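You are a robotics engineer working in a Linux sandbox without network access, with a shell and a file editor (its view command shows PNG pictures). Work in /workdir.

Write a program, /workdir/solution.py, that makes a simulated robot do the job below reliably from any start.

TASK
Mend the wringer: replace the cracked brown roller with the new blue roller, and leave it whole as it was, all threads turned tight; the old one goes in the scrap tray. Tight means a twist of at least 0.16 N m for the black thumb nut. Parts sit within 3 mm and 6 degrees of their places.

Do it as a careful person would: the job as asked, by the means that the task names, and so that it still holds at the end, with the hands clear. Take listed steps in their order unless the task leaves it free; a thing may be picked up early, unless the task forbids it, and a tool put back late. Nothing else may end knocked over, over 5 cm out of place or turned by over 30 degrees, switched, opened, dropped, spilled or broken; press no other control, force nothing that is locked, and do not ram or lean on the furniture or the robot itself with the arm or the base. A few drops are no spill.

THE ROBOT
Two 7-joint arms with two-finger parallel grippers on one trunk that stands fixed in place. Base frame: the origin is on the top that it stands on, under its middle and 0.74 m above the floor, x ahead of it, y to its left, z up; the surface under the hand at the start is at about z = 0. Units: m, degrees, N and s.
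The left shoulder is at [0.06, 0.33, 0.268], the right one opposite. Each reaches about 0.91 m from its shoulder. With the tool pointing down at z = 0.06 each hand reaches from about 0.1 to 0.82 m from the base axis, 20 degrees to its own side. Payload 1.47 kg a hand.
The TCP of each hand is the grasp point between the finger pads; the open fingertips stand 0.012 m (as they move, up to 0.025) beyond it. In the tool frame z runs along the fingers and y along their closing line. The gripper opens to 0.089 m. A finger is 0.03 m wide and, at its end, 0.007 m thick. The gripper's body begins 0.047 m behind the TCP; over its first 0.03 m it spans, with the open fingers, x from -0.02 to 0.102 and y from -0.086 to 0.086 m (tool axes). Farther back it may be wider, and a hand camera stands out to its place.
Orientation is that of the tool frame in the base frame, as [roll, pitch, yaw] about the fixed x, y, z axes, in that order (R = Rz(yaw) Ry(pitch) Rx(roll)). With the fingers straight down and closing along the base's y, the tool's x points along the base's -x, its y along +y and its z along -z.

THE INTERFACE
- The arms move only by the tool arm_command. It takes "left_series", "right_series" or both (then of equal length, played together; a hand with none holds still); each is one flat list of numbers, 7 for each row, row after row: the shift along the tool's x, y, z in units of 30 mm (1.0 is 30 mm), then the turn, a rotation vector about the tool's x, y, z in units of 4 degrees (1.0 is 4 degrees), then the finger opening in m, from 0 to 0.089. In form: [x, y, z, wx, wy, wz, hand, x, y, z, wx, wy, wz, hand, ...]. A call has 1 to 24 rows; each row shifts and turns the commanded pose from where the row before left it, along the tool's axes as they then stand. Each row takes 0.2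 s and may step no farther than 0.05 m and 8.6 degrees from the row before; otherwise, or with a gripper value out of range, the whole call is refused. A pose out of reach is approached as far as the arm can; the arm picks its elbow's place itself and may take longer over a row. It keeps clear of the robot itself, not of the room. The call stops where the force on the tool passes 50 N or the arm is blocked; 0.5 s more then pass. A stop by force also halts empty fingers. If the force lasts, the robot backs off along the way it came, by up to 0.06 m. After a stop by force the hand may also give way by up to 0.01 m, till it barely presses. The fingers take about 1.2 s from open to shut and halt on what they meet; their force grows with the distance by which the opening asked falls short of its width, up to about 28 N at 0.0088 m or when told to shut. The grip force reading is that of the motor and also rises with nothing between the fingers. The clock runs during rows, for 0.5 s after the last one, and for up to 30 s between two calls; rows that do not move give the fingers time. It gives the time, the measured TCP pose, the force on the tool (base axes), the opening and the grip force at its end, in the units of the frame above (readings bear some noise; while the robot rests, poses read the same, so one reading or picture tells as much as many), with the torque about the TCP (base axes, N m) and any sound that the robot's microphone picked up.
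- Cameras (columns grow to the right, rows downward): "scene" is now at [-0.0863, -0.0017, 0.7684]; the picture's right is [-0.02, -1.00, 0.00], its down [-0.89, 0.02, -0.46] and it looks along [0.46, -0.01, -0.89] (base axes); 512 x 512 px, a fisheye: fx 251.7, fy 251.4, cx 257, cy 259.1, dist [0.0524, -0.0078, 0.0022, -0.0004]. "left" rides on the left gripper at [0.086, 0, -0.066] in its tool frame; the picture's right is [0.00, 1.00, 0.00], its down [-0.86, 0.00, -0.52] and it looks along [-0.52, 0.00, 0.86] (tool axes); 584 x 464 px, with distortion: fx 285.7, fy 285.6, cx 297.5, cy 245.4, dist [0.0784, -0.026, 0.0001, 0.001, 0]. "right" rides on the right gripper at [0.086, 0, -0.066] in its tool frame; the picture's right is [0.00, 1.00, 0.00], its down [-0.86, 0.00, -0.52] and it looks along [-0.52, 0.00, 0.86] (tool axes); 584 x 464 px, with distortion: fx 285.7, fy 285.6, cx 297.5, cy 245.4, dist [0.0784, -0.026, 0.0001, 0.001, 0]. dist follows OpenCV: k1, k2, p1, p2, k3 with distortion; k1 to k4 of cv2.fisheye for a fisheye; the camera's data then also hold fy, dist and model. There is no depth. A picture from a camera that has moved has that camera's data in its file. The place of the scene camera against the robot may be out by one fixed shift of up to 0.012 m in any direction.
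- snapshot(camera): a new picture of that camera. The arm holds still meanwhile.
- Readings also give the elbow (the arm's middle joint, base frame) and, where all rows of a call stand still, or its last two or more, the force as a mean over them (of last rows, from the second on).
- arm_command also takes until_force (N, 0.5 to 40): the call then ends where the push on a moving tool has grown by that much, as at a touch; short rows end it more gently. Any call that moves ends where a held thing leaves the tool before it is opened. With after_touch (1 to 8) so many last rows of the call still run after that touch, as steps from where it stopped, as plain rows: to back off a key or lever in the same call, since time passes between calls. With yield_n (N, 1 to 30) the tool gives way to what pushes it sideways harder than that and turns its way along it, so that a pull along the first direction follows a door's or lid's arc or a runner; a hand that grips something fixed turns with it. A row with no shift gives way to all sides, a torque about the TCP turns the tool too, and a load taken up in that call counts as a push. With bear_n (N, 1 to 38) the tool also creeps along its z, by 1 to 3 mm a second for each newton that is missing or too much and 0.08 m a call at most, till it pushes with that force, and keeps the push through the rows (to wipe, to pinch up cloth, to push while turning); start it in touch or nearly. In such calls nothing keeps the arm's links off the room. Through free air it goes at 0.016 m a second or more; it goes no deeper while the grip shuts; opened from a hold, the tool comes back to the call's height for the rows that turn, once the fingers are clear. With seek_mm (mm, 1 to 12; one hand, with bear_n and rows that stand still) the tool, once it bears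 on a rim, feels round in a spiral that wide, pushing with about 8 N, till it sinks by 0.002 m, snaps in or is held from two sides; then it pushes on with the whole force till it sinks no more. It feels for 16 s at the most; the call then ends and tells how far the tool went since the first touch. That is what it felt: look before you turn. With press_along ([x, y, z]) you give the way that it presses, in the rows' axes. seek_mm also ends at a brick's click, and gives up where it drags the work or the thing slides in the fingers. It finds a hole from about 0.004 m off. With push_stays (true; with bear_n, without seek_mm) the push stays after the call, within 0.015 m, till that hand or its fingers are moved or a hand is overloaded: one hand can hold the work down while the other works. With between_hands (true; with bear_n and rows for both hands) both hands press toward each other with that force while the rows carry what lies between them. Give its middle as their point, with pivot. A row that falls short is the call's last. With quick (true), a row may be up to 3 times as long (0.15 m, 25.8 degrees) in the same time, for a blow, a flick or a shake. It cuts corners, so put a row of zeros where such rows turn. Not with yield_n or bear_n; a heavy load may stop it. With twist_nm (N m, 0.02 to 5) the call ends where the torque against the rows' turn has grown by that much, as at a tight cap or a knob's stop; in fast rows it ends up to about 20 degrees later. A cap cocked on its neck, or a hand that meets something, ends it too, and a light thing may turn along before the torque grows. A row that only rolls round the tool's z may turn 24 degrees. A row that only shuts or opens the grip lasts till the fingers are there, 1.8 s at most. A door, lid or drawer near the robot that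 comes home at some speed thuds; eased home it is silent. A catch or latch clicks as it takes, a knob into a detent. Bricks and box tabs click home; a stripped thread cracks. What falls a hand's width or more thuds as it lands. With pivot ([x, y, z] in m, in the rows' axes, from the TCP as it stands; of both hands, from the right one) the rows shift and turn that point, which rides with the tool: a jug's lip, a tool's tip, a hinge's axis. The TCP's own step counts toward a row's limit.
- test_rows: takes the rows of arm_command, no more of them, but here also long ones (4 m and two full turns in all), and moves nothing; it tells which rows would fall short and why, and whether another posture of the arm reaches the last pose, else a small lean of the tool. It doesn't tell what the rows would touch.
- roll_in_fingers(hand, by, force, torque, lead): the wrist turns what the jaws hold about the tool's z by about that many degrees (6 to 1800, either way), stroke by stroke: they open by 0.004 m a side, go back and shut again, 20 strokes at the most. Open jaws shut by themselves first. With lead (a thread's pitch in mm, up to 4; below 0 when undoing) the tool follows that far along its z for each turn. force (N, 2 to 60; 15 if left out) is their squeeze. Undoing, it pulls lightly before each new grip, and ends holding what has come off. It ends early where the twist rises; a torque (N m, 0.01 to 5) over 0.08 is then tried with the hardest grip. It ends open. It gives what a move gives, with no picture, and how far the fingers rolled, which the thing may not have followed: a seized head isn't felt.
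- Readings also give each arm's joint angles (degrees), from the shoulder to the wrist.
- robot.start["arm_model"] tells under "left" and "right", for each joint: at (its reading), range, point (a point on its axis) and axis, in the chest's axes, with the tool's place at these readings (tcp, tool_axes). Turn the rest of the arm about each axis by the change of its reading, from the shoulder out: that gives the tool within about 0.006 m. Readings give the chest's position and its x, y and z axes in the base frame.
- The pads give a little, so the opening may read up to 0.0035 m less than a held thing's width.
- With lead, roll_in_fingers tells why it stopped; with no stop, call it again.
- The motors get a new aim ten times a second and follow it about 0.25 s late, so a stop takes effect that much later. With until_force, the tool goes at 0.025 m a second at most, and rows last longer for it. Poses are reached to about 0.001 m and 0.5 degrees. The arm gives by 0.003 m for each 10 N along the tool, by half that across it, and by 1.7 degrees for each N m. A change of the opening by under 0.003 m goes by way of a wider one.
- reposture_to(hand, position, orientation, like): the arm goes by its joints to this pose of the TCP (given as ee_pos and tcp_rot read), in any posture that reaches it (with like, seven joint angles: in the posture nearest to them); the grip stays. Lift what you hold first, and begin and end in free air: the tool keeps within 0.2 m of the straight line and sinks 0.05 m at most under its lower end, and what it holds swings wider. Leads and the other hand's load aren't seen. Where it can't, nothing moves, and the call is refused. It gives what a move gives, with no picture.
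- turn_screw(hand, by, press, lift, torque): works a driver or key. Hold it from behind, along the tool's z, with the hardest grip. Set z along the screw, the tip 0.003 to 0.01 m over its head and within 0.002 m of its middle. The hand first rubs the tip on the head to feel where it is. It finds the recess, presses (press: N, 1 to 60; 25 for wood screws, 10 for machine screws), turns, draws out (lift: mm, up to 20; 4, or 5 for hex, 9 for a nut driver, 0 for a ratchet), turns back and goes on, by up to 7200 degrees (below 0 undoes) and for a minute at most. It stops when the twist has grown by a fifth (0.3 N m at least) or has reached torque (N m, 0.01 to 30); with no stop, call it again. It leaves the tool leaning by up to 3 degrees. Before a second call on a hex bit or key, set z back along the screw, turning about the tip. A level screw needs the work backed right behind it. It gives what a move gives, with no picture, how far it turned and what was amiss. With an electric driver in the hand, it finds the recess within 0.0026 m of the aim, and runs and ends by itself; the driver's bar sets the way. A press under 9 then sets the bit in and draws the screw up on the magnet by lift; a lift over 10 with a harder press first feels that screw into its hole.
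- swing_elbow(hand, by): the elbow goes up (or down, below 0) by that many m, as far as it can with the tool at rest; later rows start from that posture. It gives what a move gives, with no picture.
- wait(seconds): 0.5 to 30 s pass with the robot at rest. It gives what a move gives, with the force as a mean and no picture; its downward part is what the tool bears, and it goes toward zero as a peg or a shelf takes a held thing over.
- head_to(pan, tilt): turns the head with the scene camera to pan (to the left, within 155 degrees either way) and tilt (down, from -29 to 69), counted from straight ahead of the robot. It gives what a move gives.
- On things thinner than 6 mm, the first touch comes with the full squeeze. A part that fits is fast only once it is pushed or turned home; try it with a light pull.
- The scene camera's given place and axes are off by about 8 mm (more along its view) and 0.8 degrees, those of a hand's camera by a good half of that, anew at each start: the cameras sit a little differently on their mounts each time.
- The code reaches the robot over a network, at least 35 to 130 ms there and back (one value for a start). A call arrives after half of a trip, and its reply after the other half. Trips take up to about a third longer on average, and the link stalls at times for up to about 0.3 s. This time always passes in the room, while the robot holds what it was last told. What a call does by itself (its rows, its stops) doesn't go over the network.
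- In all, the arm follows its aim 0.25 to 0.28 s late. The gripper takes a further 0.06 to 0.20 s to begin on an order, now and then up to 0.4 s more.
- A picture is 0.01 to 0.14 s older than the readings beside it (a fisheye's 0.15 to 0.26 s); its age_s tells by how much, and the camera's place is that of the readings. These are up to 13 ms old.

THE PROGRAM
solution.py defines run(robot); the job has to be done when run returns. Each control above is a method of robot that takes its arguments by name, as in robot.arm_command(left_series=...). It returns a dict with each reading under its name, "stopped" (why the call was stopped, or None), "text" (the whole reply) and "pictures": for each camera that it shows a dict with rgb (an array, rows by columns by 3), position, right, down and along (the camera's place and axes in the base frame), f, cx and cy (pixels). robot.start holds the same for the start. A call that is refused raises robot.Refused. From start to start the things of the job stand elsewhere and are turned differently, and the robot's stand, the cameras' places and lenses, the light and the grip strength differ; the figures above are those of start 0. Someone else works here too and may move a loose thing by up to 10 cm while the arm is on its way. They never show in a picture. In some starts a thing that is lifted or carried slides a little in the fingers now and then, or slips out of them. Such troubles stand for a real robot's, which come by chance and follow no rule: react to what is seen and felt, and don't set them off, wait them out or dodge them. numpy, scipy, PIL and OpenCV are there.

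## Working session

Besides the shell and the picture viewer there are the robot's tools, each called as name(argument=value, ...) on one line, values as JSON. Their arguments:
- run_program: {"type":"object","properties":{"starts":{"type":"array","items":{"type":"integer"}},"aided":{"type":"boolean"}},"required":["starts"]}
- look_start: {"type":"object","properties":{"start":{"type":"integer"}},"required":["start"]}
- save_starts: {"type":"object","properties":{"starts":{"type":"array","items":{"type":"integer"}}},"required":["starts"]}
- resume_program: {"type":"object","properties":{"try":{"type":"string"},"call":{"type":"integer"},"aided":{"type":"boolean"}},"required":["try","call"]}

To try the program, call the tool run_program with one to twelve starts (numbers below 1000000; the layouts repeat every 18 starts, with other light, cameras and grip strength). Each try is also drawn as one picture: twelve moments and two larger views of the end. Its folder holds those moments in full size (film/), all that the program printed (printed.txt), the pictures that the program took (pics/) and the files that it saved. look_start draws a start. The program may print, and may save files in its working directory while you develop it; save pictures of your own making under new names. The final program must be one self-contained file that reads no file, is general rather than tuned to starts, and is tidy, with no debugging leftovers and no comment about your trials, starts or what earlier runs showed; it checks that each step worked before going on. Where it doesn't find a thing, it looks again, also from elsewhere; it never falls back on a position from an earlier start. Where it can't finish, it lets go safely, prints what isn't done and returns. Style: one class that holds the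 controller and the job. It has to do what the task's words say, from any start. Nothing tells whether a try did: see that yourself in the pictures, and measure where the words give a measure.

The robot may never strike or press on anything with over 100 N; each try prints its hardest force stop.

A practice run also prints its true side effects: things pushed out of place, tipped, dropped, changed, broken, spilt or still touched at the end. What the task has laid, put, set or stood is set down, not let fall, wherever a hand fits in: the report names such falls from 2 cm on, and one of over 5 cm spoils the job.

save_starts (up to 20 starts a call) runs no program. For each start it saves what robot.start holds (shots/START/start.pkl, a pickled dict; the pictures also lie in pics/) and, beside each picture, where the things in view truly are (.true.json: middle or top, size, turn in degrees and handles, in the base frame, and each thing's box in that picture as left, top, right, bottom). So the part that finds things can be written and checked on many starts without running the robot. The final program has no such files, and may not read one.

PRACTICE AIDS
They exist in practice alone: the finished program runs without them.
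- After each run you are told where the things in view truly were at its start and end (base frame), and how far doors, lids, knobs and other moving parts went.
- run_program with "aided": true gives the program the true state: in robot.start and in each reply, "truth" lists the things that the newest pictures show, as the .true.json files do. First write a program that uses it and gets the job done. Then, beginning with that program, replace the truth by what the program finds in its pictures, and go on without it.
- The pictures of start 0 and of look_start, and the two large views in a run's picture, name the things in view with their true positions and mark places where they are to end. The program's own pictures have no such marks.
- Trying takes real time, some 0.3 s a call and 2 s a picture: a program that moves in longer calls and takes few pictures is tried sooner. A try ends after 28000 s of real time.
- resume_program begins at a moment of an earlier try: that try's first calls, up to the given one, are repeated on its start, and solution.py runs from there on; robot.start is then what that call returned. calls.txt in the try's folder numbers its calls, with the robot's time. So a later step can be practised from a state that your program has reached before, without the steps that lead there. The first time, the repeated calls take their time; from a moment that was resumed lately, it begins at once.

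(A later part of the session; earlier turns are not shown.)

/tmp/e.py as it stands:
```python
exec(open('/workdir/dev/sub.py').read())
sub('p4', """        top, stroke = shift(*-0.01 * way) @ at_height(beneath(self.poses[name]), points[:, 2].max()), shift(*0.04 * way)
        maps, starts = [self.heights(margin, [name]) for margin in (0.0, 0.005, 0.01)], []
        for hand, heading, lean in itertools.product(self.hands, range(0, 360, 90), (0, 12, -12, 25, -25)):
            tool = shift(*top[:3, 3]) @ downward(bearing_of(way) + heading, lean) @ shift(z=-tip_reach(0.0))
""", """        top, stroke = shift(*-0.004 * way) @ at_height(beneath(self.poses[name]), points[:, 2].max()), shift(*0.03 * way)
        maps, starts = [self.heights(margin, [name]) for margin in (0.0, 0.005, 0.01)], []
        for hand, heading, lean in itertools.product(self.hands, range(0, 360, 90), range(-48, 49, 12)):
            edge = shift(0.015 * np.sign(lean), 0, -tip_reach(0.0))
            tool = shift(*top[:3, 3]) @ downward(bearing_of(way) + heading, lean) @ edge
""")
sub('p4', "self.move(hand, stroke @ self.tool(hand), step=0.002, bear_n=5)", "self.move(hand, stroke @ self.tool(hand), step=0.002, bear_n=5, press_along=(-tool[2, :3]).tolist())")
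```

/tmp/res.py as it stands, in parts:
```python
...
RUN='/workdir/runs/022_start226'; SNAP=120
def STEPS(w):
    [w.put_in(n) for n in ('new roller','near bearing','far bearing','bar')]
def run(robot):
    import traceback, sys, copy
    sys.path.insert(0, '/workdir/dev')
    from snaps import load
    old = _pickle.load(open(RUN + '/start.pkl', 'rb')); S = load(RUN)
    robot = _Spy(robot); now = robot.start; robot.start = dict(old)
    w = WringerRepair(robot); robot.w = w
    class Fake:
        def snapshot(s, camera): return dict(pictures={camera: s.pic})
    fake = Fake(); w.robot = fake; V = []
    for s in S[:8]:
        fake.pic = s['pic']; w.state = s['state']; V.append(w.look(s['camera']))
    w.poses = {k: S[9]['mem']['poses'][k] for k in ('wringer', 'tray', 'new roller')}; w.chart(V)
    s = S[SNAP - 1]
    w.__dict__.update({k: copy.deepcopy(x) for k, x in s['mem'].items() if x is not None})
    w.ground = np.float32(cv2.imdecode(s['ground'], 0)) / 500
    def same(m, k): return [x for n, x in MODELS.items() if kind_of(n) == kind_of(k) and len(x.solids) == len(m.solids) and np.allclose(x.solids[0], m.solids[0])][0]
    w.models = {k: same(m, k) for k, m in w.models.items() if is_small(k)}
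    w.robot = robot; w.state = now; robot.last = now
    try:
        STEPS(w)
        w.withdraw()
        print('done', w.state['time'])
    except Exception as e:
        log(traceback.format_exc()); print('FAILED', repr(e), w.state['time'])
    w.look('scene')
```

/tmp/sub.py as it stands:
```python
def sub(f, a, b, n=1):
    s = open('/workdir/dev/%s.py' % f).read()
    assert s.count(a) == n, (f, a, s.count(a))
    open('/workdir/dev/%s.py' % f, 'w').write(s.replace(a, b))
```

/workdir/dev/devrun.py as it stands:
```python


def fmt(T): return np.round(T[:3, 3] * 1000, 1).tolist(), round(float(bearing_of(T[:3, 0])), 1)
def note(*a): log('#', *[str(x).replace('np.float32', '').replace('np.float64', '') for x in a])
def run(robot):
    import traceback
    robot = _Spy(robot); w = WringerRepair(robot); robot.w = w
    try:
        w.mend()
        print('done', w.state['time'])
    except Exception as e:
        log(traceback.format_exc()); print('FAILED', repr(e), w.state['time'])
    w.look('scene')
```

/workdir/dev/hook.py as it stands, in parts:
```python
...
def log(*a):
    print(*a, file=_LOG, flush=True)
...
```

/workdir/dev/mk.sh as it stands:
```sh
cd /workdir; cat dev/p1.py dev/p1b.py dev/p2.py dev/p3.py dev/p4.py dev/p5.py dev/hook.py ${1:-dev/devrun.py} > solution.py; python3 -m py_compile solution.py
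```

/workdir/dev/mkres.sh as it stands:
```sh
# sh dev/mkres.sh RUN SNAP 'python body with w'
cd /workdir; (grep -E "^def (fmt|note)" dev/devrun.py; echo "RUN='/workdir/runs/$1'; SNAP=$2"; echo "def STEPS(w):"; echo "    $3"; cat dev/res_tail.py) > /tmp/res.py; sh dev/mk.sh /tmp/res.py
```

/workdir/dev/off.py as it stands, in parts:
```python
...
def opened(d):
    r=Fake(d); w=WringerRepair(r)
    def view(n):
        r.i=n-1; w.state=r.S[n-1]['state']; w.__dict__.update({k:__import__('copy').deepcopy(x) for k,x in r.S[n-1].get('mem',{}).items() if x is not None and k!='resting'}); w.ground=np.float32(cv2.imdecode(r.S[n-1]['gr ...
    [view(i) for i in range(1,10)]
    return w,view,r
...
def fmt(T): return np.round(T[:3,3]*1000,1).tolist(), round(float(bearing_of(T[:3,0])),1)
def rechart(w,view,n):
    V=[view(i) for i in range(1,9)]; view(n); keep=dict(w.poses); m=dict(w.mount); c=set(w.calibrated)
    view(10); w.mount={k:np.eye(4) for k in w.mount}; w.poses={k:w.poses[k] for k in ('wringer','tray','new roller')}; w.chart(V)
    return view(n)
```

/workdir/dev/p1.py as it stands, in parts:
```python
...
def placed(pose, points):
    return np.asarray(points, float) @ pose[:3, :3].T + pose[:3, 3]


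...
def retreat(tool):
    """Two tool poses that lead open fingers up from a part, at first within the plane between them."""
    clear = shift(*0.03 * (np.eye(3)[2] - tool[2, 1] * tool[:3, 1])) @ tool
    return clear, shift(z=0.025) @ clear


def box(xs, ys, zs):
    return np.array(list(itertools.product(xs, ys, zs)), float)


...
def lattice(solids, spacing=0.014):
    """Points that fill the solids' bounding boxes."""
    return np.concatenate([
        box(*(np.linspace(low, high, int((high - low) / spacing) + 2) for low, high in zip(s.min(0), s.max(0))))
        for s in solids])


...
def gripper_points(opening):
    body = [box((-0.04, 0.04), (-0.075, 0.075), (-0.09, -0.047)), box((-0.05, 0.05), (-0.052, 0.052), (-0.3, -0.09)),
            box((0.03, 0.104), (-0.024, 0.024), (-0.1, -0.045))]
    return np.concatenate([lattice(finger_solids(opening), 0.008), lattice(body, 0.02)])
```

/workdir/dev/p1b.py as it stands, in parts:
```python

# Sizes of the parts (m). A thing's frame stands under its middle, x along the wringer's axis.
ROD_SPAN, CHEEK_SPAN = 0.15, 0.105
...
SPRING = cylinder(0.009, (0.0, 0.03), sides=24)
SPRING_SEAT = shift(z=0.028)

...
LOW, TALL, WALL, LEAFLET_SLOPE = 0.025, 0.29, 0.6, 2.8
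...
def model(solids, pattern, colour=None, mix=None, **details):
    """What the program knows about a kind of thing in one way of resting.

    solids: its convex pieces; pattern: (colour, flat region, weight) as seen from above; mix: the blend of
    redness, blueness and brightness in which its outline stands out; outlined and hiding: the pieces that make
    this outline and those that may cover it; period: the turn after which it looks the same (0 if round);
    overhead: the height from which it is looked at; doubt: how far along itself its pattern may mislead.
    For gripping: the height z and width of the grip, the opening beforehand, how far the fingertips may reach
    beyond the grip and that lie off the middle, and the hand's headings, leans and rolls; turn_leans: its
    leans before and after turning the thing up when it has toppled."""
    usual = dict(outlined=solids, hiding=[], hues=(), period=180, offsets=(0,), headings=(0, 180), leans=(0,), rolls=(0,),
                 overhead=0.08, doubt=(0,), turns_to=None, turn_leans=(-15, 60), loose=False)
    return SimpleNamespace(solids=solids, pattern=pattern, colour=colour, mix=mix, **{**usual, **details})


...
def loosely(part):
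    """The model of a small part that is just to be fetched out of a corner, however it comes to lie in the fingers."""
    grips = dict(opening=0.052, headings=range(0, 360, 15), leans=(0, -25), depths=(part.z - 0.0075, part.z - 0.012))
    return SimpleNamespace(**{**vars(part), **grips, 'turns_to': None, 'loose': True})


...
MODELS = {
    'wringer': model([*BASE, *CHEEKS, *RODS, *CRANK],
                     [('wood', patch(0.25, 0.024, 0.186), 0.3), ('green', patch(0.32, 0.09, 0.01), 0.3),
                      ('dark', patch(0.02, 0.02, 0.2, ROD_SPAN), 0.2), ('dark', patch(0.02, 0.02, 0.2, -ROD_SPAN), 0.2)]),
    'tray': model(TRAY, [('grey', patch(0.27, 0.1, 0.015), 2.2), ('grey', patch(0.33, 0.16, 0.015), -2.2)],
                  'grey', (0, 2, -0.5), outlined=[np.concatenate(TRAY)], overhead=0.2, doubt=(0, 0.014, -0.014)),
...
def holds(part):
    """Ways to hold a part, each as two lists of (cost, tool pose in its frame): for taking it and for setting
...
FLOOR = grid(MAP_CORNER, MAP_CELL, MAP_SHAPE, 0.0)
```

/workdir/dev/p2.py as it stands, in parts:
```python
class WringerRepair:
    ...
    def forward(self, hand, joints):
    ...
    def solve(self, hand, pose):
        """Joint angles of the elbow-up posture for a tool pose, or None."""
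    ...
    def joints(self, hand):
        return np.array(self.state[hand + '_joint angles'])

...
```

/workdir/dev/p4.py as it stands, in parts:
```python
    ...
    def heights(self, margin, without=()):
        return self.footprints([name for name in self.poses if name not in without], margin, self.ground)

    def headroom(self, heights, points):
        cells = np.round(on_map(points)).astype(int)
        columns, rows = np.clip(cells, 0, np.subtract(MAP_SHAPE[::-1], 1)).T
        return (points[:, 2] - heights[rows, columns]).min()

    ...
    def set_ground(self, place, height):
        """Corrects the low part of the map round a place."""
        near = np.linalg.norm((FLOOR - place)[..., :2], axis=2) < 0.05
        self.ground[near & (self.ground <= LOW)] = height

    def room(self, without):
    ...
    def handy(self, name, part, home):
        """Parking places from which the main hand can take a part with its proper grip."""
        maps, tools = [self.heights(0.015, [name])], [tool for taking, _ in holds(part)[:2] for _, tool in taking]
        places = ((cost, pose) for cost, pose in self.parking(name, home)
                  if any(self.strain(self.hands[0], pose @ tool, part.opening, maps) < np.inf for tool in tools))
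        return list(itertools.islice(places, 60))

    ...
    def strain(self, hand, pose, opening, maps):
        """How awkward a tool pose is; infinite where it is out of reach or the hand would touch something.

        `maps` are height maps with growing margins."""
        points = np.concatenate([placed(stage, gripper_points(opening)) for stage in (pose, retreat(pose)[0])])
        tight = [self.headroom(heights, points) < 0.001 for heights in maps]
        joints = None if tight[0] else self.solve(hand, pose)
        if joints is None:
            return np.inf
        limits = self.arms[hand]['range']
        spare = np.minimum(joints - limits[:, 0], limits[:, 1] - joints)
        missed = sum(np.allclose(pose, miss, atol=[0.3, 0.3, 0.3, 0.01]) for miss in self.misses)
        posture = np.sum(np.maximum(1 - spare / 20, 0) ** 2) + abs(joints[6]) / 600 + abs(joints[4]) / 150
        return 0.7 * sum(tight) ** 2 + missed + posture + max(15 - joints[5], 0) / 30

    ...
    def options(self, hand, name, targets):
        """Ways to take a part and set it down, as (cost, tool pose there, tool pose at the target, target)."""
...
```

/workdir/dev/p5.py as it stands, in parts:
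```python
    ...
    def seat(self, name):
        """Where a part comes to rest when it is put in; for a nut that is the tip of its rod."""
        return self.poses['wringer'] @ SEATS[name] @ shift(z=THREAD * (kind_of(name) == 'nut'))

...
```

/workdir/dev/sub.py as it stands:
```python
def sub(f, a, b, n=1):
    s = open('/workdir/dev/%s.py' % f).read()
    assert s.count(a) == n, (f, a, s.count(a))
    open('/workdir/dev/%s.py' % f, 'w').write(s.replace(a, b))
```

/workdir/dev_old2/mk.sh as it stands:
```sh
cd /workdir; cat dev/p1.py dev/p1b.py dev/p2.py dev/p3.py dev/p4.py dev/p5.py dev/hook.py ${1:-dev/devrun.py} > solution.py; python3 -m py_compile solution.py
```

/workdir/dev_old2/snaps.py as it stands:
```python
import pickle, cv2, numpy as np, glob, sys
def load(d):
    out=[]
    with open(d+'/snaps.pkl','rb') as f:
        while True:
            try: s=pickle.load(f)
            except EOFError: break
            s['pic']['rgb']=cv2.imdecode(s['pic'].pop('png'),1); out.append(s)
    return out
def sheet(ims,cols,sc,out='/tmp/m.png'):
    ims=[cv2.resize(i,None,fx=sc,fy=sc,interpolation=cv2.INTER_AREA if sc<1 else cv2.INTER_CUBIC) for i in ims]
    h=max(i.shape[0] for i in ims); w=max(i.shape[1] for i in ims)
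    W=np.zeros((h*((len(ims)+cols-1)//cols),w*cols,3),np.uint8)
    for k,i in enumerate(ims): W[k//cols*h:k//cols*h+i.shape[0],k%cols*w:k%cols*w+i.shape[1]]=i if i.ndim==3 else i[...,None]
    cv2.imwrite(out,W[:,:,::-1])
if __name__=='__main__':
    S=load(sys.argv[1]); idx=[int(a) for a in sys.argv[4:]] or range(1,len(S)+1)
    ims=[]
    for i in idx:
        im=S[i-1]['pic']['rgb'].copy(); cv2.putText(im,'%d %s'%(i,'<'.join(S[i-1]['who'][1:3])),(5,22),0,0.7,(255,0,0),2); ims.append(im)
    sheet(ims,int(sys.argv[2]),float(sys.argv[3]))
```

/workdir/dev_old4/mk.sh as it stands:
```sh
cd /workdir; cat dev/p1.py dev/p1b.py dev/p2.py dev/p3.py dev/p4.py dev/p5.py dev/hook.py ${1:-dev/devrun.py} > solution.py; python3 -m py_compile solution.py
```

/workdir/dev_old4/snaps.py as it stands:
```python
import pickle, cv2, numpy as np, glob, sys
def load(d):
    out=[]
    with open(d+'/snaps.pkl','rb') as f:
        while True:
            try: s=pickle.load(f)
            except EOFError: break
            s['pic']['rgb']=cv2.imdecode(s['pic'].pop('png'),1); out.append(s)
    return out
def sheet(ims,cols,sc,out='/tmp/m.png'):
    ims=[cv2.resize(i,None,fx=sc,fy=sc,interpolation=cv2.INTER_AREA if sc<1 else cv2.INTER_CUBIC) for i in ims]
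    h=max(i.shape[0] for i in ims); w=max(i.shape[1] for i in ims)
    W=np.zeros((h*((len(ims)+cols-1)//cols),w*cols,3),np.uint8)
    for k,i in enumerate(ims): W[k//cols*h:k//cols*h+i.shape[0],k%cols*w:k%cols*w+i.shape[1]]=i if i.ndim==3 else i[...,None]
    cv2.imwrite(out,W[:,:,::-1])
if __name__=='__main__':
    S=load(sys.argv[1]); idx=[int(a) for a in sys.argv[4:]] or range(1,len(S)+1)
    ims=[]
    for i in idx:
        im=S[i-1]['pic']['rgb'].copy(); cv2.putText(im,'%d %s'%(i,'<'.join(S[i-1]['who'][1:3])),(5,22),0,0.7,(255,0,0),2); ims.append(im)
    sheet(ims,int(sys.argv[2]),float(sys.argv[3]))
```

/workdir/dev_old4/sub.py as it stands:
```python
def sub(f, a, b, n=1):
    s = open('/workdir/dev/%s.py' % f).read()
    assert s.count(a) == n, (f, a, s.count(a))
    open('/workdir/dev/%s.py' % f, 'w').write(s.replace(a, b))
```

resume_program(try="022_start226", call=579, aided=true)

```text
start 226: the program ran to its end; ended at 1452 s after 9 calls; force stops 0; side effects: none; picture: runs/024_start226/film.png
truly, at the start (base frame, m): white geared roller middle [0.195, 0.32, 0.062], turned -90.0 degrees; blue roller middle [0.063, 0.631, 0.02], turned -57.0 degrees; pressure bar middle [0.194, 0.32, 0.176], turned -90.0 degrees; bronze bearing middle [0.195, 0.425, 0.129], turned -90.0 degrees; pressure spring middle [0.195, 0.425, 0.151], turned -90.0 degrees; black thumb nut middle [0.195, 0.47, 0.195], turned -90.0 degrees; black thumb nut middle [0.195, 0.17, 0.195], turned -90.0 degrees; cracked brown roller middle [0.195, 0.32, 0.102], turned -90.0 degrees; wringer scrap top [0.265, -0.03, 0.004], turned -90.0 degrees
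truly, at the end (base frame, m): white geared roller middle [0.195, 0.32, 0.062], turned -90.0 degrees; blue roller middle [0.454, 0.306, 0.02], turned -101.0 degrees; pressure bar middle [0.41, 0.711, 0.01], turned -60.0 degrees; bronze bearing middle [0.289, 0.529, 0.021], turned -90.0 degrees; pressure spring middle [0.289, 0.529, 0.043], turned -90.0 degrees; bronze bearing middle [0.488, 0.259, 0.022], turned 4.0 degrees; pressure spring middle [0.5, 0.26, 0.04], turned 22.0 degrees; black thumb nut middle [0.33, 0.47, 0.009], turned -4.0 degrees; black thumb nut middle [0.33, 0.169, 0.009], turned 61.0 degrees; cracked brown roller middle [0.266, -0.031, 0.024], turned 179.0 degrees; wringer scrap top [0.265, -0.03, 0.004], turned -90.0 degrees; leaflet middle [0.588, 0.275, 0.133], turned -86.0 degrees
FAILED RuntimeError('no hand can move the new roller') 1450.2
```

```bash
cd /workdir && sed -i "s/sub('p4'/sub('p5'/" /tmp/e.py && python3 /tmp/e.py && sh dev/mkres.sh 022_start226 120 "[w.put_in(n) for n in ('new roller','near bearing','far bearing','bar')]" && echo ok
```

```text
ok
```

resume_program(try="022_start226", call=579, aided=true)

```text
start 226: the program ran to its end; ended at 1836 s after 165 calls; force stops 0; side effects: none; picture: runs/025_start226/film.png
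truly, at the start (base frame, m): white geared roller middle [0.195, 0.32, 0.062], turned -90.0 degrees; blue roller middle [0.063, 0.631, 0.02], turned -57.0 degrees; pressure bar middle [0.194, 0.32, 0.176], turned -90.0 degrees; bronze bearing middle [0.195, 0.425, 0.129], turned -90.0 degrees; pressure spring middle [0.195, 0.425, 0.151], turned -90.0 degrees; black thumb nut middle [0.195, 0.47, 0.195], turned -90.0 degrees; black thumb nut middle [0.195, 0.17, 0.195], turned -90.0 degrees; cracked brown roller middle [0.195, 0.32, 0.102], turned -90.0 degrees; wringer scrap top [0.265, -0.03, 0.004], turned -90.0 degrees
truly, at the end (base frame, m): white geared roller middle [0.195, 0.32, 0.062], turned -90.0 degrees; blue roller middle [0.195, 0.32, 0.102], turned -90.0 degrees; pressure bar middle [0.41, 0.711, 0.01], turned -60.0 degrees; bronze bearing middle [0.194, 0.425, 0.129], turned -90.0 degrees; pressure spring middle [0.193, 0.426, 0.151], turned -90.0 degrees; bronze bearing middle [0.488, 0.259, 0.022], turned 4.0 degrees; pressure spring middle [0.5, 0.26, 0.04], turned 22.0 degrees; black thumb nut middle [0.33, 0.47, 0.009], turned -4.0 degrees; black thumb nut middle [0.33, 0.169, 0.009], turned 61.0 degrees; cracked brown roller middle [0.266, -0.031, 0.024], turned 179.0 degrees; wringer scrap top [0.265, -0.03, 0.004], turned -90.0 degrees; scrap tray middle [0.265, -0.03, 0.015], turned -90.0 degrees; leaflet middle [0.588, 0.275, 0.133], turned -86.0 degrees
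FAILED RuntimeError('no hand can move the far bearing') 1836.0
```

```bash
cd /workdir && grep -E "^#|Error|rake" runs/025_start226/log.txt | cut -c1-230 | head -80
```

```text
# match new roller ([453.8, 306.1, 0.0], 81.0) 0.9
# recognise new roller ([453.8, 306.1, 0.0], 81.0) [('new roller', ([454.0, 305.9, 0.0], 78.2), (0.93), (0.91))]
# rake new roller right 7.51 [-0.97 -0.26  0.  ] ([450.1, 304.9, 67.4], 15.0) [ 0.72  0.19 -0.67]
1466.8 r grip<rake<attempt [0.3466, 0.1376, 0.161] [-180.0, 0.0, 58.2] F [-0.5, 0.0, 0.1] T [0.01, 0.04, 0.01] w 0.0001 20.0 [24, 23, 39, 104, -17, 59, 12]  
1473.1 r relocate<travel<rake [0.45, 0.3077, 0.1073] [-179.3, -48.1, 14.6] F [-0.3, 0.7, 0.2] T [0.02, 0.0, 0.03] w 0.0001 20.4 [70, 48, -8, 80, -60, 34, 98]  
1476.2 r rake<attempt<transfer [0.4498, 0.3052, 0.0673] [180.0, -48.0, 15.2] F [0.8, -1.1, 0.6] T [-0.02, 0.01, 0.04] w 0.0001 19.6 [71, 52, -10, 79, -63, 32, 102] ight hand): the force on the tool changed by as mu 
1479.8 r rake<attempt<transfer [0.4197, 0.2996, 0.0649] [-179.4, -48.2, 15.0] F [-0.1, 4.2, 4.0] T [0.03, -0.05, 0.07] w 0.0001 19.9 [74, 49, -11, 85, -65, 32, 107]  
1481.4 r rake<attempt<transfer [0.4227, 0.2969, 0.1308] [-179.7, -48.0, 14.7] F [0.1, -0.9, -0.3] T [-0.02, -0.04, -0.01] w 0.0001 20.2 [73, 42, -8, 86, -61, 36, 99]  
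# match new roller ([442.0, 309.9, 0.0], 81.0) 0.89
# recognise new roller ([442.0, 309.9, 0.0], 81.0) [('new roller', ([442.6, 308.4, 0.0], 78.0), (0.97), (0.91))]
# rake new roller left 3.27 [-0.71 -0.71  0.  ] ([443.9, 309.7, 68.5], 45.0) [ 0.42  0.42 -0.81]
1518.0 l grip<rake<attempt [0.446, 0.3119, 0.275] [-180.0, -0.1, -2.8] F [0.1, 0.2, 0.5] T [-0.01, -0.02, -0.04] w 0.0 22.0 [-17, -19, 18, 127, 6, 71, -5]  
1522.3 l glide<travel<rake [0.4429, 0.3081, 0.1089] [179.9, -36.0, 45.3] F [-0.1, 0.2, 0.0] T [-0.02, 0.0, -0.02] w 0.0 22.4 [-55, -35, 78, 162, 3, 12, 67]  
1525.3 l rake<attempt<transfer [0.4434, 0.3098, 0.0685] [-180.0, -36.0, 45.2] F [-0.3, 0.5, 1.4] T [-0.01, 0.03, 0.01] w 0.0 22.2 [-70, -34, 93, 162, 2, 4, 71] eft hand): the force on the tool changed by as muc 
1528.9 l rake<attempt<transfer [0.4215, 0.2894, 0.0672] [-180.0, -36.0, 45.3] F [0.4, 4.0, 4.5] T [0.08, 0.0, 0.04] w 0.0 21.8 [-60, -36, 91, 164, 4, 7, 74]  
1530.5 l rake<attempt<transfer [0.4226, 0.2884, 0.1374] [179.8, -35.9, 45.3] F [0.3, 1.0, -0.8] T [0.02, 0.01, 0.04] w 0.0 22.1 [-40, -40, 66, 162, 6, 22, 65]  
# match new roller ([438.6, 308.4, 0.0], 81.0) 0.89
# recognise new roller ([438.6, 308.4, 0.0], 81.0) [('new roller', ([438.4, 309.1, 0.0], 78.1), (0.98), (0.91))]
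# plan new roller left True ([429.6, 295.6, 40.2], 78.1) [ 0.27 -0.06 -0.96] ([204.4, 305.0, 120.9], 90.0) [-0.44  0.   -0.9 ]
# confirm new roller ([438.4, 309.0, 0.0], 78.1) 0.97 0.1 0.0
# fit in new roller [0. 0.] -0.0 [0.2 0.3]
# confirm new roller ([195.3, 320.7, 82.0], -90.4) 0.78 0.7 0.4
# match near bearing ([289.3, 527.8, 0.0], 0.0) 1.58
# recognise near bearing ([289.3, 527.8, 0.0], 0.0) [('bearing', ([289.2, 528.9, 0.0], -91.4), (0.84), (0.76)), ('edgewise bearing', ([290.1, 529.4, 0.0], 16.4), (0.37), (0.6))]
# plan near bearing left True ([300.9, 528.6, 33.7], 178.6) [-0.53  0.01 -0.85] ([206.9, 425.0, 141.7], 180.0) [-0.53  0.   -0.85]
# confirm near bearing ([290.1, 527.6, 0.0], -95.4) 0.92 1.6 4.0
# askew near bearing 2
# fit in near bearing [0. 0.] -0.5 [0.6 0.2]
# confirm near bearing ([194.5, 426.0, 108.0], -90.6) 0.67 1.2 0.6
# match far bearing ([274.0, 224.8, 0.0], 0.0) 0.18
# match far bearing ([272.0, 224.8, 0.0], 0.0) 0.08
# search far bearing 0.2 ([474.0, 258.8, 0.0], 0.0) 0.89
# match far bearing ([476.0, 258.8, 0.0], 0.0) 0.85
# recognise far bearing ([476.0, 258.8, 0.0], 0.0) [('bearing', ([480.8, 258.8, 0.0], 92.5), (0.72), (0.59)), ('lying bearing', ([485.3, 258.6, 0.0], -2.7), (0.63), (0.44))]
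# rake far bearing left inf [-0.97 -0.26  0.  ] ([476.9, 257.7, 85.4], -165.0) [ 0.72  0.19 -0.67]
    self.rake(name)
  File "solution.py", line 1194, in rake
    raise RuntimeError(f'no hand can move the {name}')
RuntimeError: no hand can move the far bearing
```

```bash
cd /workdir && cat > /tmp/e.py <<'E'
exec(open('/workdir/dev/sub.py').read())
sub('p4', '''        """Corrects the low part of the map round a place."""
        near = np.linalg.norm((FLOOR - place)[..., :2], axis=2) < 0.05
        self.ground[near & (self.ground <= LOW)] = height
''', '''        """Corrects the low part of the map round a place, and sets the leaflet's slope back if it covers the place."""
        distance, slope = np.linalg.norm((FLOOR - place)[..., :2], axis=2), (self.ground > LOW) & (self.ground < TALL)
        self.ground[slope] = np.maximum(self.ground[slope] - self.ground[slope & (distance < 0.008)].max(initial=0), 0)
        self.ground[(distance < 0.05) & (self.ground <= LOW)] = height
''')
sub('p1', "leans=(0, -25), depths", "leans=(0, -25, -40), depths") if 'leans=(0, -25), depths' in open('dev/p1.py').read() else sub('p1b', "leans=(0, -25), depths", "leans=(0, -25, -40), depths")
E
python3 /tmp/e.py; grep -n "set_ground" dev/p*.py | cut -c1-120; cat > dev/t44.py <<'E'
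exec(open('/workdir/dev/off.py').read())
w,view,r=opened('runs/022_start226'); rechart(w,view,119)
S=load('runs/025_start226'); s=S[-1]; print(len(S))
w.__dict__.update({k:x for k,x in s['mem'].items() if x is not None}); w.ground=np.float32(cv2.imdecode(s['ground'],0))/500; w.state=s['state']
name='far bearing'; print(fmt(w.poses[name]))
row=lambda: print(np.round(w.ground[int((0.2588+0.95)/0.005),int((0.45+.35)/.005):int((0.53+.35)/.005)],3))
row(); w.set_ground(w.poses[name][:3,3],0); row()
part=MODELS['bearing']; w.models[name]=loosely(part); w.opening['left']=0.052
places=w.handy(name,part,w.seat(name))
for hand in w.hands:
    O=w.options(hand,name,places); print(hand,len(O),[(round(o[0],2),np.round(o[1][:3,2],2),fmt(o[1])) for o in O[:2]])
sheet([x['pic']['rgb'] for x in S[-4:-1]],3,0.9)
E
python3 dev/t44.py
```

```text
dev/p4.py:57:    def set_ground(self, place, height):
dev/p5.py:117:        self.set_ground(pose[:3, 3], pose[2, 3])
dev/p5.py:282:            self.set_ground(target[:3, 3], LOW)
34
([480.8, 258.8, 0.0], 92.5)
[0.    0.    0.    0.    0.    0.    0.036 0.05  0.064 0.078 0.092 0.106
 0.12  0.134 0.148 0.162]
[0.    0.    0.    0.    0.    0.    0.    0.    0.    0.    0.038 0.052
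 0.066 0.08  0.094 0.108]
left 0 []
right 0 []
```

View /tmp/m.png

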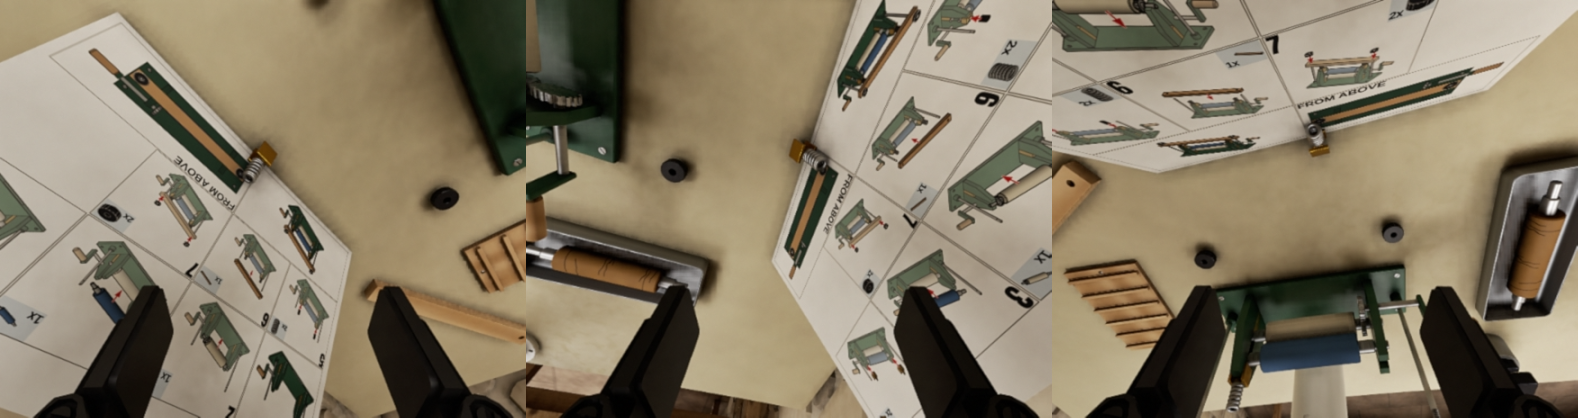

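```bash
cd /workdir && cat >> dev/t44.py <<'E'
maps=[w.heights(m,[name]) for m in (0,.005,.01)]
for lean in (-25,-30,40,45,50,55):
  for depth in (0.003,-0.001):
    p=w.models[name]=SimpleNamespace(**{**vars(loosely(part)),'leans':(lean,),'depths':(depth,)})
    T=[w.poses[name]@t for c,t in holds(p)[0][0]]
    R=[w.headroom(maps[0],np.concatenate([placed(s,gripper_points(0.052)) for s in (t,retreat(t)[0])])) for t in T]
    print(lean,depth,round(max(R),4),[(h,sum(w.strain(h,t,0.052,maps)<np.inf for t in T)) for h in w.hands])
E
python3 dev/t44.py | tail -12
```

```text
-25 0.003 -0.013 [('left', 0), ('right', 0)]
-25 -0.001 0.0119 [('left', np.int64(1)), ('right', np.int64(1))]
-30 0.003 -0.0118 [('left', 0), ('right', 0)]
-30 -0.001 0.0106 [('left', np.int64(1)), ('right', np.int64(1))]
40 0.003 0.0051 [('left', np.int64(1)), ('right', np.int64(1))]
40 -0.001 0.0081 [('left', np.int64(1)), ('right', np.int64(1))]
45 0.003 0.0041 [('left', np.int64(1)), ('right', np.int64(1))]
45 -0.001 0.0069 [('left', np.int64(1)), ('right', np.int64(1))]
50 0.003 0.0033 [('left', np.int64(1)), ('right', np.int64(1))]
50 -0.001 0.0058 [('left', np.int64(1)), ('right', np.int64(1))]
55 0.003 0.0025 [('left', np.int64(1)), ('right', np.int64(1))]
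55 -0.001 0.0048 [('left', np.int64(1)), ('right', np.int64(1))]
```

```bash
cd /workdir && sed -i 's/leans=(0, -25, -40)/leans=(0, -25, 45)/' dev/p1.py dev/p1b.py && sed -i 's/    s = S\[SNAP - 1\]/    s = load(MEM)[SNAP - 1]/' dev/res_tail.py && cat > dev/mkres.sh <<'E'
# sh dev/mkres.sh RUN SNAP 'python body with w' [MEMRUN]
cd /workdir; (grep -E "^def (fmt|note)" dev/devrun.py; echo "RUN='/workdir/runs/$1'; MEM='/workdir/runs/${4:-$1}'; SNAP=$2"; echo "def STEPS(w):"; echo "    $3"; cat dev/res_tail.py) > /tmp/res.py; sh dev/mk.sh /tmp/res.py
E
sh dev/mkres.sh 022_start226 34 "[w.put_in(n) for n in ('far bearing','bar')]" 025_start226; tail -4 runs/025_start226/calls.txt
```

```text
741 1825.0 s arm_command
742 1831.8 s arm_command
743 1836.0 s arm_command
744 1836.3 s snapshot
```

resume_program(try="025_start226", call=743, aided=true)

```text
start 226: the program ran to its end; ended at 2588 s after 331 calls; force stops 0; side effects: none; picture: runs/026_start226/film.png
truly, at the start (base frame, m): white geared roller middle [0.195, 0.32, 0.062], turned -90.0 degrees; blue roller middle [0.063, 0.631, 0.02], turned -57.0 degrees; pressure bar middle [0.194, 0.32, 0.176], turned -90.0 degrees; bronze bearing middle [0.195, 0.425, 0.129], turned -90.0 degrees; pressure spring middle [0.195, 0.425, 0.151], turned -90.0 degrees; black thumb nut middle [0.195, 0.47, 0.195], turned -90.0 degrees; black thumb nut middle [0.195, 0.17, 0.195], turned -90.0 degrees; cracked brown roller middle [0.195, 0.32, 0.102], turned -90.0 degrees; wringer scrap top [0.265, -0.03, 0.004], turned -90.0 degrees
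truly, at the end (base frame, m): white geared roller middle [0.194, 0.32, 0.062], turned -90.0 degrees; blue roller middle [0.196, 0.319, 0.102], turned -90.0 degrees; pressure bar middle [0.195, 0.32, 0.176], turned -90.0 degrees; bronze bearing middle [0.195, 0.425, 0.129], turned -90.0 degrees; pressure spring middle [0.195, 0.424, 0.151], turned -90.0 degrees; bronze bearing middle [0.195, 0.214, 0.129], turned -90.0 degrees; pressure spring middle [0.194, 0.214, 0.151], turned -82.0 degrees; black thumb nut middle [0.33, 0.47, 0.009], turned -4.0 degrees; black thumb nut middle [0.33, 0.169, 0.009], turned 61.0 degrees; cracked brown roller middle [0.266, -0.031, 0.024], turned 179.0 degrees; wringer scrap top [0.265, -0.03, 0.004], turned -90.0 degrees
done 2587.9
```

```bash
cd /workdir && grep -E "^#|Error" runs/026_start226/log.txt | cut -c1-250 | head -70
```

```text
# match far bearing ([476.8, 258.8, 0.0], 0.0) 0.85
# recognise far bearing ([476.8, 258.8, 0.0], 0.0) [('bearing', ([481.0, 258.7, 0.0], 93.4), (0.75), (0.57)), ('edgewise bearing', ([485.2, 259.1, 0.0], -0.0), (0.65), (0.43))]
# plan far bearing left False ([465.5, 257.8, 30.6], 3.4) [ 0.71  0.04 -0.71] ([370.0, 274.4, 30.6], 90.0) [ 0.    0.71 -0.71]
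# confirm far bearing ([476.4, 258.7, 0.0], 93.4) 0.83 4.6 0.0
# missed far bearing stopped in row 12 (left hand): the arm was blocked (forearm on something outside); the commanded pose is now the measured one 0.0519
# match far bearing ([477.0, 258.7, 0.0], 0.0) 0.86
# recognise far bearing ([477.0, 258.7, 0.0], 0.0) [('bearing', ([481.1, 259.0, 0.0], 94.0), (0.69), (0.56)), ('lying bearing', ([484.8, 258.4, 0.0], -16.7), (0.65), (0.43))]
# plan far bearing left False ([465.6, 257.9, 30.6], 4.0) [ 0.71  0.05 -0.71] ([370.0, 274.4, 30.6], 90.0) [ 0.    0.71 -0.71]
# confirm far bearing ([478.6, 259.7, 0.0], 94.4) 0.79 2.6 0.4
# missed far bearing stopped in row 12 (left hand): the arm was blocked (forearm on something outside); the commanded pose is now the measured one 0.0519
# match far bearing ([477.1, 259.0, 0.0], 0.0) 0.86
# recognise far bearing ([477.1, 259.0, 0.0], 0.0) [('bearing', ([481.0, 259.1, 0.0], 93.8), (0.73), (0.57)), ('lying bearing', ([484.7, 258.7, 0.0], -16.9), (0.64), (0.43))]
# plan far bearing left False ([465.5, 258.0, 30.6], 3.8) [ 0.71  0.05 -0.71] ([370.0, 274.4, 30.6], 90.0) [ 0.    0.71 -0.71]
# confirm far bearing ([476.2, 259.3, 0.0], 92.5) 0.82 4.8 1.3
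# missed far bearing stopped in row 11 (left hand): the arm was blocked; the commanded pose is now the measured one 0.052
# match far bearing ([477.0, 259.1, 0.0], 0.0) 0.86
# recognise far bearing ([477.0, 259.1, 0.0], 0.0) [('bearing', ([481.0, 259.0, 0.0], -90.3), (0.76), (0.56)), ('edgewise bearing', ([485.2, 258.9, 0.0], -0.5), (0.66), (0.43))]
# plan far bearing left False ([465.4, 259.1, 30.6], -0.3) [ 0.71 -0.   -0.71] ([370.0, 274.4, 30.6], 90.0) [ 0.    0.71 -0.71]
# confirm far bearing ([476.3, 259.6, 0.0], -89.9) 0.82 4.7 0.5
# missed far bearing None 0.0522
# match far bearing ([477.0, 259.0, 0.0], 0.0) 0.85
# recognise far bearing ([477.0, 259.0, 0.0], 0.0) [('bearing', ([481.0, 258.8, 0.0], -87.0), (0.7), (0.57)), ('edgewise bearing', ([485.1, 258.9, 0.0], -1.6), (0.62), (0.43))]
# plan far bearing left False ([465.4, 258.0, 30.6], 3.0) [ 0.71  0.04 -0.71] ([370.0, 274.4, 30.6], 90.0) [ 0.    0.71 -0.71]
# confirm far bearing ([476.3, 258.7, 0.0], -86.1) 0.82 4.7 0.9
# missed far bearing stopped in row 12 (left hand): the arm was blocked (forearm on something outside); the commanded pose is now the measured one 0.052
# match far bearing ([477.0, 258.8, 0.0], 0.0) 0.86
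# recognise far bearing ([477.0, 258.8, 0.0], 0.0) [('bearing', ([481.0, 258.6, 0.0], -86.8), (0.73), (0.57)), ('lying bearing', ([485.2, 258.3, 0.0], -16.2), (0.65), (0.42))]
# plan far bearing left False ([465.5, 257.7, 30.6], 3.2) [ 0.71  0.04 -0.71] ([370.0, 274.4, 30.6], 90.0) [ 0.    0.71 -0.71]
# confirm far bearing ([477.1, 259.6, 0.0], -88.4) 0.74 4.1 1.7
# missed far bearing stopped in row 12 (left hand): the arm was blocked (forearm on something outside); the commanded pose is now the measured one 0.052
# match far bearing ([477.0, 258.6, 0.0], 0.0) 0.86
# recognise far bearing ([477.0, 258.6, 0.0], 0.0) [('bearing', ([480.8, 258.6, 0.0], -86.4), (0.76), (0.57)), ('edgewise bearing', ([485.0, 258.8, 0.0], -0.9), (0.62), (0.43))]
# plan far bearing left False ([465.3, 257.6, 30.6], 3.6) [ 0.71  0.04 -0.71] ([370.0, 274.4, 30.6], 90.0) [ 0.    0.71 -0.71]
# confirm far bearing ([476.7, 259.1, 0.0], -88.3) 0.81 4.1 1.9
# missed far bearing stopped in row 12 (left hand): the arm was blocked (forearm on something outside); the commanded pose is now the measured one 0.0522
# match far bearing ([476.8, 258.6, 0.0], 0.0) 0.85
# recognise far bearing ([476.8, 258.6, 0.0], 0.0) [('bearing', ([480.6, 258.8, 0.0], -85.9), (0.71), (0.57)), ('edgewise bearing', ([484.9, 259.1, 0.0], 0.3), (0.66), (0.44))]
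# plan far bearing left False ([471.3, 258.1, 35.0], -175.9) [ 0.42  0.03 -0.91] ([376.6, 283.4, 35.0], -45.0) [-0.3   0.3  -0.91]
# confirm far bearing ([485.5, 259.2, 0.0], -86.5) 0.62 4.9 0.6
# set down far bearing 0.0 True
# match far bearing ([356.0, 301.7, 0.0], 0.0) 1.52
# recognise far bearing ([356.0, 301.7, 0.0], 0.0) [('lying bearing', ([355.3, 304.3, 0.0], 135.2), (0.84), (0.86)), ('edgewise bearing', ([355.5, 304.2, 0.0], 135.3), (0.71), (0.87))]
# plan far bearing left True ([347.3, 312.3, 31.5], 135.2) [ 0.3  -0.3  -0.91] ([374.9, 292.2, 28.0], 105.2) [-0.23  0.84 -0.5 ]
# confirm far bearing ([355.0, 304.5, 0.0], 134.4) 0.95 0.4 0.8
# set down far bearing 1.2 True
# match far bearing ([369.9, 309.3, 0.0], 0.0) 1.58
# recognise far bearing ([369.9, 309.3, 0.0], 0.0) [('bearing', ([370.3, 307.9, 0.0], -75.6), (0.87), (0.89)), ('edgewise bearing', ([371.3, 308.1, 0.0], -160.6), (0.41), (0.59))]
# plan far bearing left False ([370.3, 307.9, 32.5], -0.6) [-0. -0. -1.] ([390.0, 230.0, 32.5], -15.0) [-0. -0. -1.]
# confirm far bearing ([368.3, 308.0, 0.0], -73.4) 0.86 2.0 2.2
# set down far bearing 1.4 True
# match far bearing ([387.7, 227.6, 0.0], 0.0) 1.54
# recognise far bearing ([387.7, 227.6, 0.0], 0.0) [('bearing', ([389.3, 229.7, 0.0], 74.3), (0.88), (0.88)), ('edgewise bearing', ([388.6, 228.7, 0.0], 176.1), (0.44), (0.57))]
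# plan far bearing left True ([378.1, 232.9, 33.7], -15.7) [ 0.51 -0.14 -0.85] ([206.8, 215.0, 141.7], 180.0) [-0.53  0.   -0.85]
# confirm far bearing ([387.3, 230.4, 0.0], 75.8) 0.92 2.1 1.5
# askew far bearing 2
# fit in far bearing [0. 0.] 2.2 [ 0.1 -0.5]
# confirm far bearing ([195.5, 215.2, 108.0], -91.1) 0.67 0.5 1.1
# match bar ([410.5, 707.2, 0.0], 120.0) 0.88
# recognise bar ([410.5, 707.2, 0.0], 120.0) [('bar', ([409.5, 711.3, 0.0], -60.5), (0.73), (0.88))]
# plan bar left True ([415.5, 700.7, 31.2], 119.5) [-0.25  0.44 -0.87] ([195.2, 307.7, 197.2], 90.0) [ 0.    0.5  -0.87]
# confirm bar ([410.4, 710.2, 0.0], -60.5) 0.63 1.4 0.0
# fit in bar [0. 0.] -0.6 [ 0.  -0.1]
# confirm bar ([195.3, 320.1, 166.0], -90.1) 0.65 0.2 0.1
```

```bash
cd /workdir && grep -E "blocked" -B2 runs/026_start226/log.txt | cut -c1-250 | head -14; cat > dev/t45.py <<'E'
exec(open('/workdir/dev/off.py').read())
import re
w,view,r=opened('runs/022_start226'); view(119)
for l in open('runs/026_start226/log.txt'):
    if 'close_in' in l and ('blocked' in l) and l[0]!='#':
        j=np.array(eval(re.findall(r'\[[-0-9, ]+\]',l)[-1]),float); T,P,A=w.forward('left',j); js=w.solve('left',T)
        print(j,np.round(js)); print(np.round(P[2:],3).tolist()); print(np.round(w.forward('left',js)[1][2:],3).tolist()); break
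E
python3 dev/t45.py; grep -l "forearm\|upper arm\|elbow on" runs/0[12]*/log.txt | head
```

```text
  true [('bearing', [0.488, 0.259, 0.022], 4.0, 33), (' spring', [0.5, 0.26, 0.04], 22.0, 33)]
# confirm far bearing ([476.4, 258.7, 0.0], 93.4) 0.83 4.6 0.0
1890.7 l close_in<attempt<transfer [0.4652, 0.2582, 0.0389] [-179.7, -44.9, 3.3] F [-0.1, 0.0, 0.1] T [0.01, 0.01, 0.02] w 0.0519 0.1 [-19, 36, 44, 161, 37, -64, -21] eft hand): the arm was blocked (forearm on somethi 
# missed far bearing stopped in row 12 (left hand): the arm was blocked (forearm on something outside); the commanded pose is now the measured one 0.0519
--
1935.4 l settle<close_in<attempt [0.4656, 0.2581, 0.0844] [179.7, -44.9, 3.8] F [0.3, 0.9, 0.0] T [0.01, 0.0, 0.02] w 0.0519 0.1 [-24, 20, 53, 164, 43, -51, -20]  
1936.2 l settle<close_in<attempt [0.4655, 0.2584, 0.0857] [179.7, -45.0, 3.9] F [0.0, 0.7, -0.4] T [0.03, -0.01, -0.01] w 0.0519 0.0 [-24, 19, 53, 164, 43, -51, -20]  
1939.1 l close_in<attempt<transfer [0.4671, 0.2561, 0.0391] [-179.6, -44.8, 3.8] F [0.4, -0.4, 0.4] T [-0.04, -0.01, -0.02] w 0.0519 0.1 [-18, 36, 44, 160, 38, -64, -21] eft hand): the arm was blocked (forearm on somethi 
# missed far bearing stopped in row 12 (left hand): the arm was blocked (forearm on something outside); the commanded pose is now the measured one 0.0519
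--
# confirm far bearing ([476.2, 259.3, 0.0], 92.5) 0.82 4.8 1.3
1984.5 l settle<close_in<attempt [0.4652, 0.2583, 0.0849] [-180.0, -44.9, 3.8] F [-0.1, -0.8, 0.4] T [0.02, 0.0, 0.03] w 0.052 0.0 [-23, 19, 52, 164, 43, -51, -19]  
1987.5 l close_in<attempt<transfer [0.4664, 0.2583, 0.0365] [180.0, -44.8, 3.8] F [0.5, -0.3, 0.2] T [-0.02, 0.01, 0.02] w 0.052 0.1 [-17, 36, 42, 160, 36, -64, -20] eft hand): the arm was blocked; the commanded pose 
# missed far bearing stopped in row 11 (left hand): the arm was blocked; the commanded pose is now the measured one 0.052
[-19.  36.  44. 161.  37. -64. -21.] [  12.    7.    0.  151. -152.   24.  165.]
[[0.223, 0.386, 0.505], [0.264, 0.361, 0.483], [0.241, 0.218, 0.163], [0.241, 0.218, 0.163], [0.358, 0.252, 0.144]]
[[0.094, 0.323, 0.559], [0.145, 0.312, 0.553], [0.341, 0.271, 0.265], [0.341, 0.271, 0.265], [0.358, 0.252, 0.144]]
runs/010_start19/log.txt
runs/011_start19/log.txt
runs/012_start100/log.txt
runs/012_start105/log.txt
runs/012_start19/log.txt
runs/017_start23/log.txt
runs/026_start226/log.txt
```

```bash
cd /workdir && cat > dev/t46.py <<'E'
exec(open('/workdir/dev/off.py').read())
import re
rows=[]
for d in sorted(glob.glob('runs/02[02]_*'))+glob.glob('runs/019_*'):
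    w=WringerRepair(SimpleNamespace(start=pickle.load(open(d+'/start.pkl','rb'))))
    for l in open(d+'/log.txt'):
        if re.search(r' (grip<squeeze<close_in|grip<let_go<set_down|grip<let_go<deliver)',l):
            h='left' if l.split()[1]=='l' else 'right'
            j=np.array(eval(re.findall(r'\[[-0-9, ]+\]',l)[-1]),float); T,P,A=w.forward(h,j); js=w.solve(h,T)
            if js is None: rows.append((d[5:],h,j,None,P[5],None)); continue
            rows.append((d[5:],h,j,js,P[5],w.forward(h,js)[1][5]))
print(len(rows), 'unsolved', sum(r[3] is None for r in rows))
R=[r for r in rows if r[3] is not None]
print('wrist diff', np.percentile([np.linalg.norm(r[4]-r[5]) for r in R],[50,90,99,100]).round(3))
for r in sorted(R,key=lambda r:-abs(r[3][4]))[:6]+sorted(R,key=lambda r:r[4][2])[:8]: print(r[0],r[1],r[2].astype(int),r[3].round().astype(int),r[4].round(2),r[5].round(2))
E
python3 dev/t46.py
```

```text
797 unsolved 0
wrist diff [0.005 0.041 0.073 0.152]
020_start213 left [ -77    1  -23  157   96   19 -133] [-100    1    0  157   96   19 -133] [0.02 0.58 0.27] [0.02 0.58 0.27]
020_start213 left [ -34  -71 -105  158  -99   37    4] [-101    1    0  157   95   19 -133] [-0.1   0.52  0.21] [0.01 0.58 0.27]
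020_start200 left [-44 -56 -73 179 -72  56  77] [-136  -71   81  178   80   72  -12] [0.01 0.47 0.27] [0.12 0.47 0.28]
022_start228 left [-175  -87  101  148   86   52   24] [-96   6   0 149 -72  30 132] [0.13 0.62 0.21] [0.03 0.62 0.28]
022_start222 left [104 -54 -73 178 -72  54  -4] [ 14 -53  72 178  72  53 -90] [0.18 0.24 0.27] [0.09 0.18 0.27]
019_start52 left [  30    9  -11  146   71   34 -134] [  19    9    0  146   70   33 -133] [0.36 0.23 0.27] [0.35 0.23 0.27]
022_start228 left [  65  -68 -119  113    3   40 -109] [ -61   40    0  108   67   68 -147] [0.25 0.74 0.18] [0.29 0.75 0.21]
022_start231 left [-72 -66 118 113  19  85 126] [ 52  37   0 113 -24  87 166] [ 0.31 -0.05  0.19] [ 0.35 -0.03  0.22]
022_start231 left [ 70  69 -32  64 -18  89 129] [ 52  65   0  62 -44  98 141] [ 0.42 -0.15  0.19] [ 0.43 -0.15  0.2 ]
020_start213 left [-81 -51 126 124   5  75 136] [ 45  32   0 122 -28  83 166] [0.32 0.02 0.2 ] [0.35 0.03 0.22]
020_start213 left [ 57  81 -28  35  -7 116 140] [ 48  79   0  33 -30 119 148] [ 0.48 -0.16  0.2 ] [ 0.49 -0.15  0.21]
022_start231 left [ 44  72  30  54 -64 113 148] [ 58  68   0  56 -40 102 141] [ 0.4  -0.19  0.21] [ 0.39 -0.19  0.2 ]
020_start213 left [ -34  -71 -105  158  -99   37    4] [-101    1    0  157   95   19 -133] [-0.1   0.52  0.21] [0.01 0.58 0.27]
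020_start206 left [ -47   37   11  115   44   74 -151] [ -37   37    0  114   49   78 -154] [0.42 0.6  0.21] [0.42 0.6  0.21]
```

```bash
cd /workdir && cat > /tmp/e.py <<'E'
exec(open('/workdir/dev/sub.py').read())
sub('p4', '''        if joints is None:
            return np.inf
        limits =''', '''        if joints is None or abs(joints[4]) > 110 or self.headroom(maps[0], self.forward(hand, joints)[1][5] + WRIST) < 0:
            return np.inf
        limits =''')
sub('p4', "0.7 * sum(tight) ** 2 + missed + posture", "0.7 * sum(tight) ** 2 + missed ** 2 + posture")
sub('p4', "the hand would touch something.", "the hand or wrist would touch something.")
import glob
f=[p for p in ('p1','p1b') if 'SPRING_SEAT = ' in open('/workdir/dev/%s.py'%p).read()][0]
sub(f, "# Sizes of the parts (m).", "WRIST = lattice([box((-0.05, 0.05), (-0.05, 0.05), (-0.055,))])\n\n# Sizes of the parts (m).")
f=[p for p in ('p1','p1b') if 'What the program knows' in open('/workdir/dev/%s.py'%p).read()][0]
sub(f, '''    this outline and those that may cover it; period: the turn after which it looks the same (0 if round);
    overhead: the height from which it is looked at; doubt: how far along itself its pattern may mislead.
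''', '''    this outline and those that may cover it; hues: other colours in which they may show; period: the turn after
    which it looks the same (0 if round); overhead: the height from which it is looked at; doubt: how far along
    itself its pattern may mislead.
''')
E
python3 /tmp/e.py; sed -i 's/^for lean in (-25.*/for lean in (-25,45):/' dev/t44.py; python3 dev/t44.py | tail -7; grep -n "WRIST" dev/p*.py | cut -c1-150; sh dev/mk.sh
```

```text
 0.066 0.08  0.094 0.108]
left 0 []
right 36 [(np.float64(7.81), array([ 0.71,  0.03, -0.71]), ([465.3, 258.1, 30.6], 2.5)), (np.float64(7.94), array([ 0.71,  0.03, -0.71]), ([465.3, 258.1, 30.6], 2.5))]
-25 0.003 -0.013 [('left', 0), ('right', 0)]
-25 -0.001 0.0119 [('left', np.int64(1)), ('right', np.int64(1))]
45 0.003 0.0041 [('left', 0), ('right', np.int64(1))]
45 -0.001 0.0069 [('left', 0), ('right', np.int64(1))]
dev/p1b.py:2:WRIST = lattice([box((-0.05, 0.05), (-0.05, 0.05), (-0.055,))])
dev/p4.py:162:        if joints is None or abs(joints[4]) > 110 or self.headroom(maps[0], self.forward(hand, joints)[1][5] + WRIST) < 0:
```

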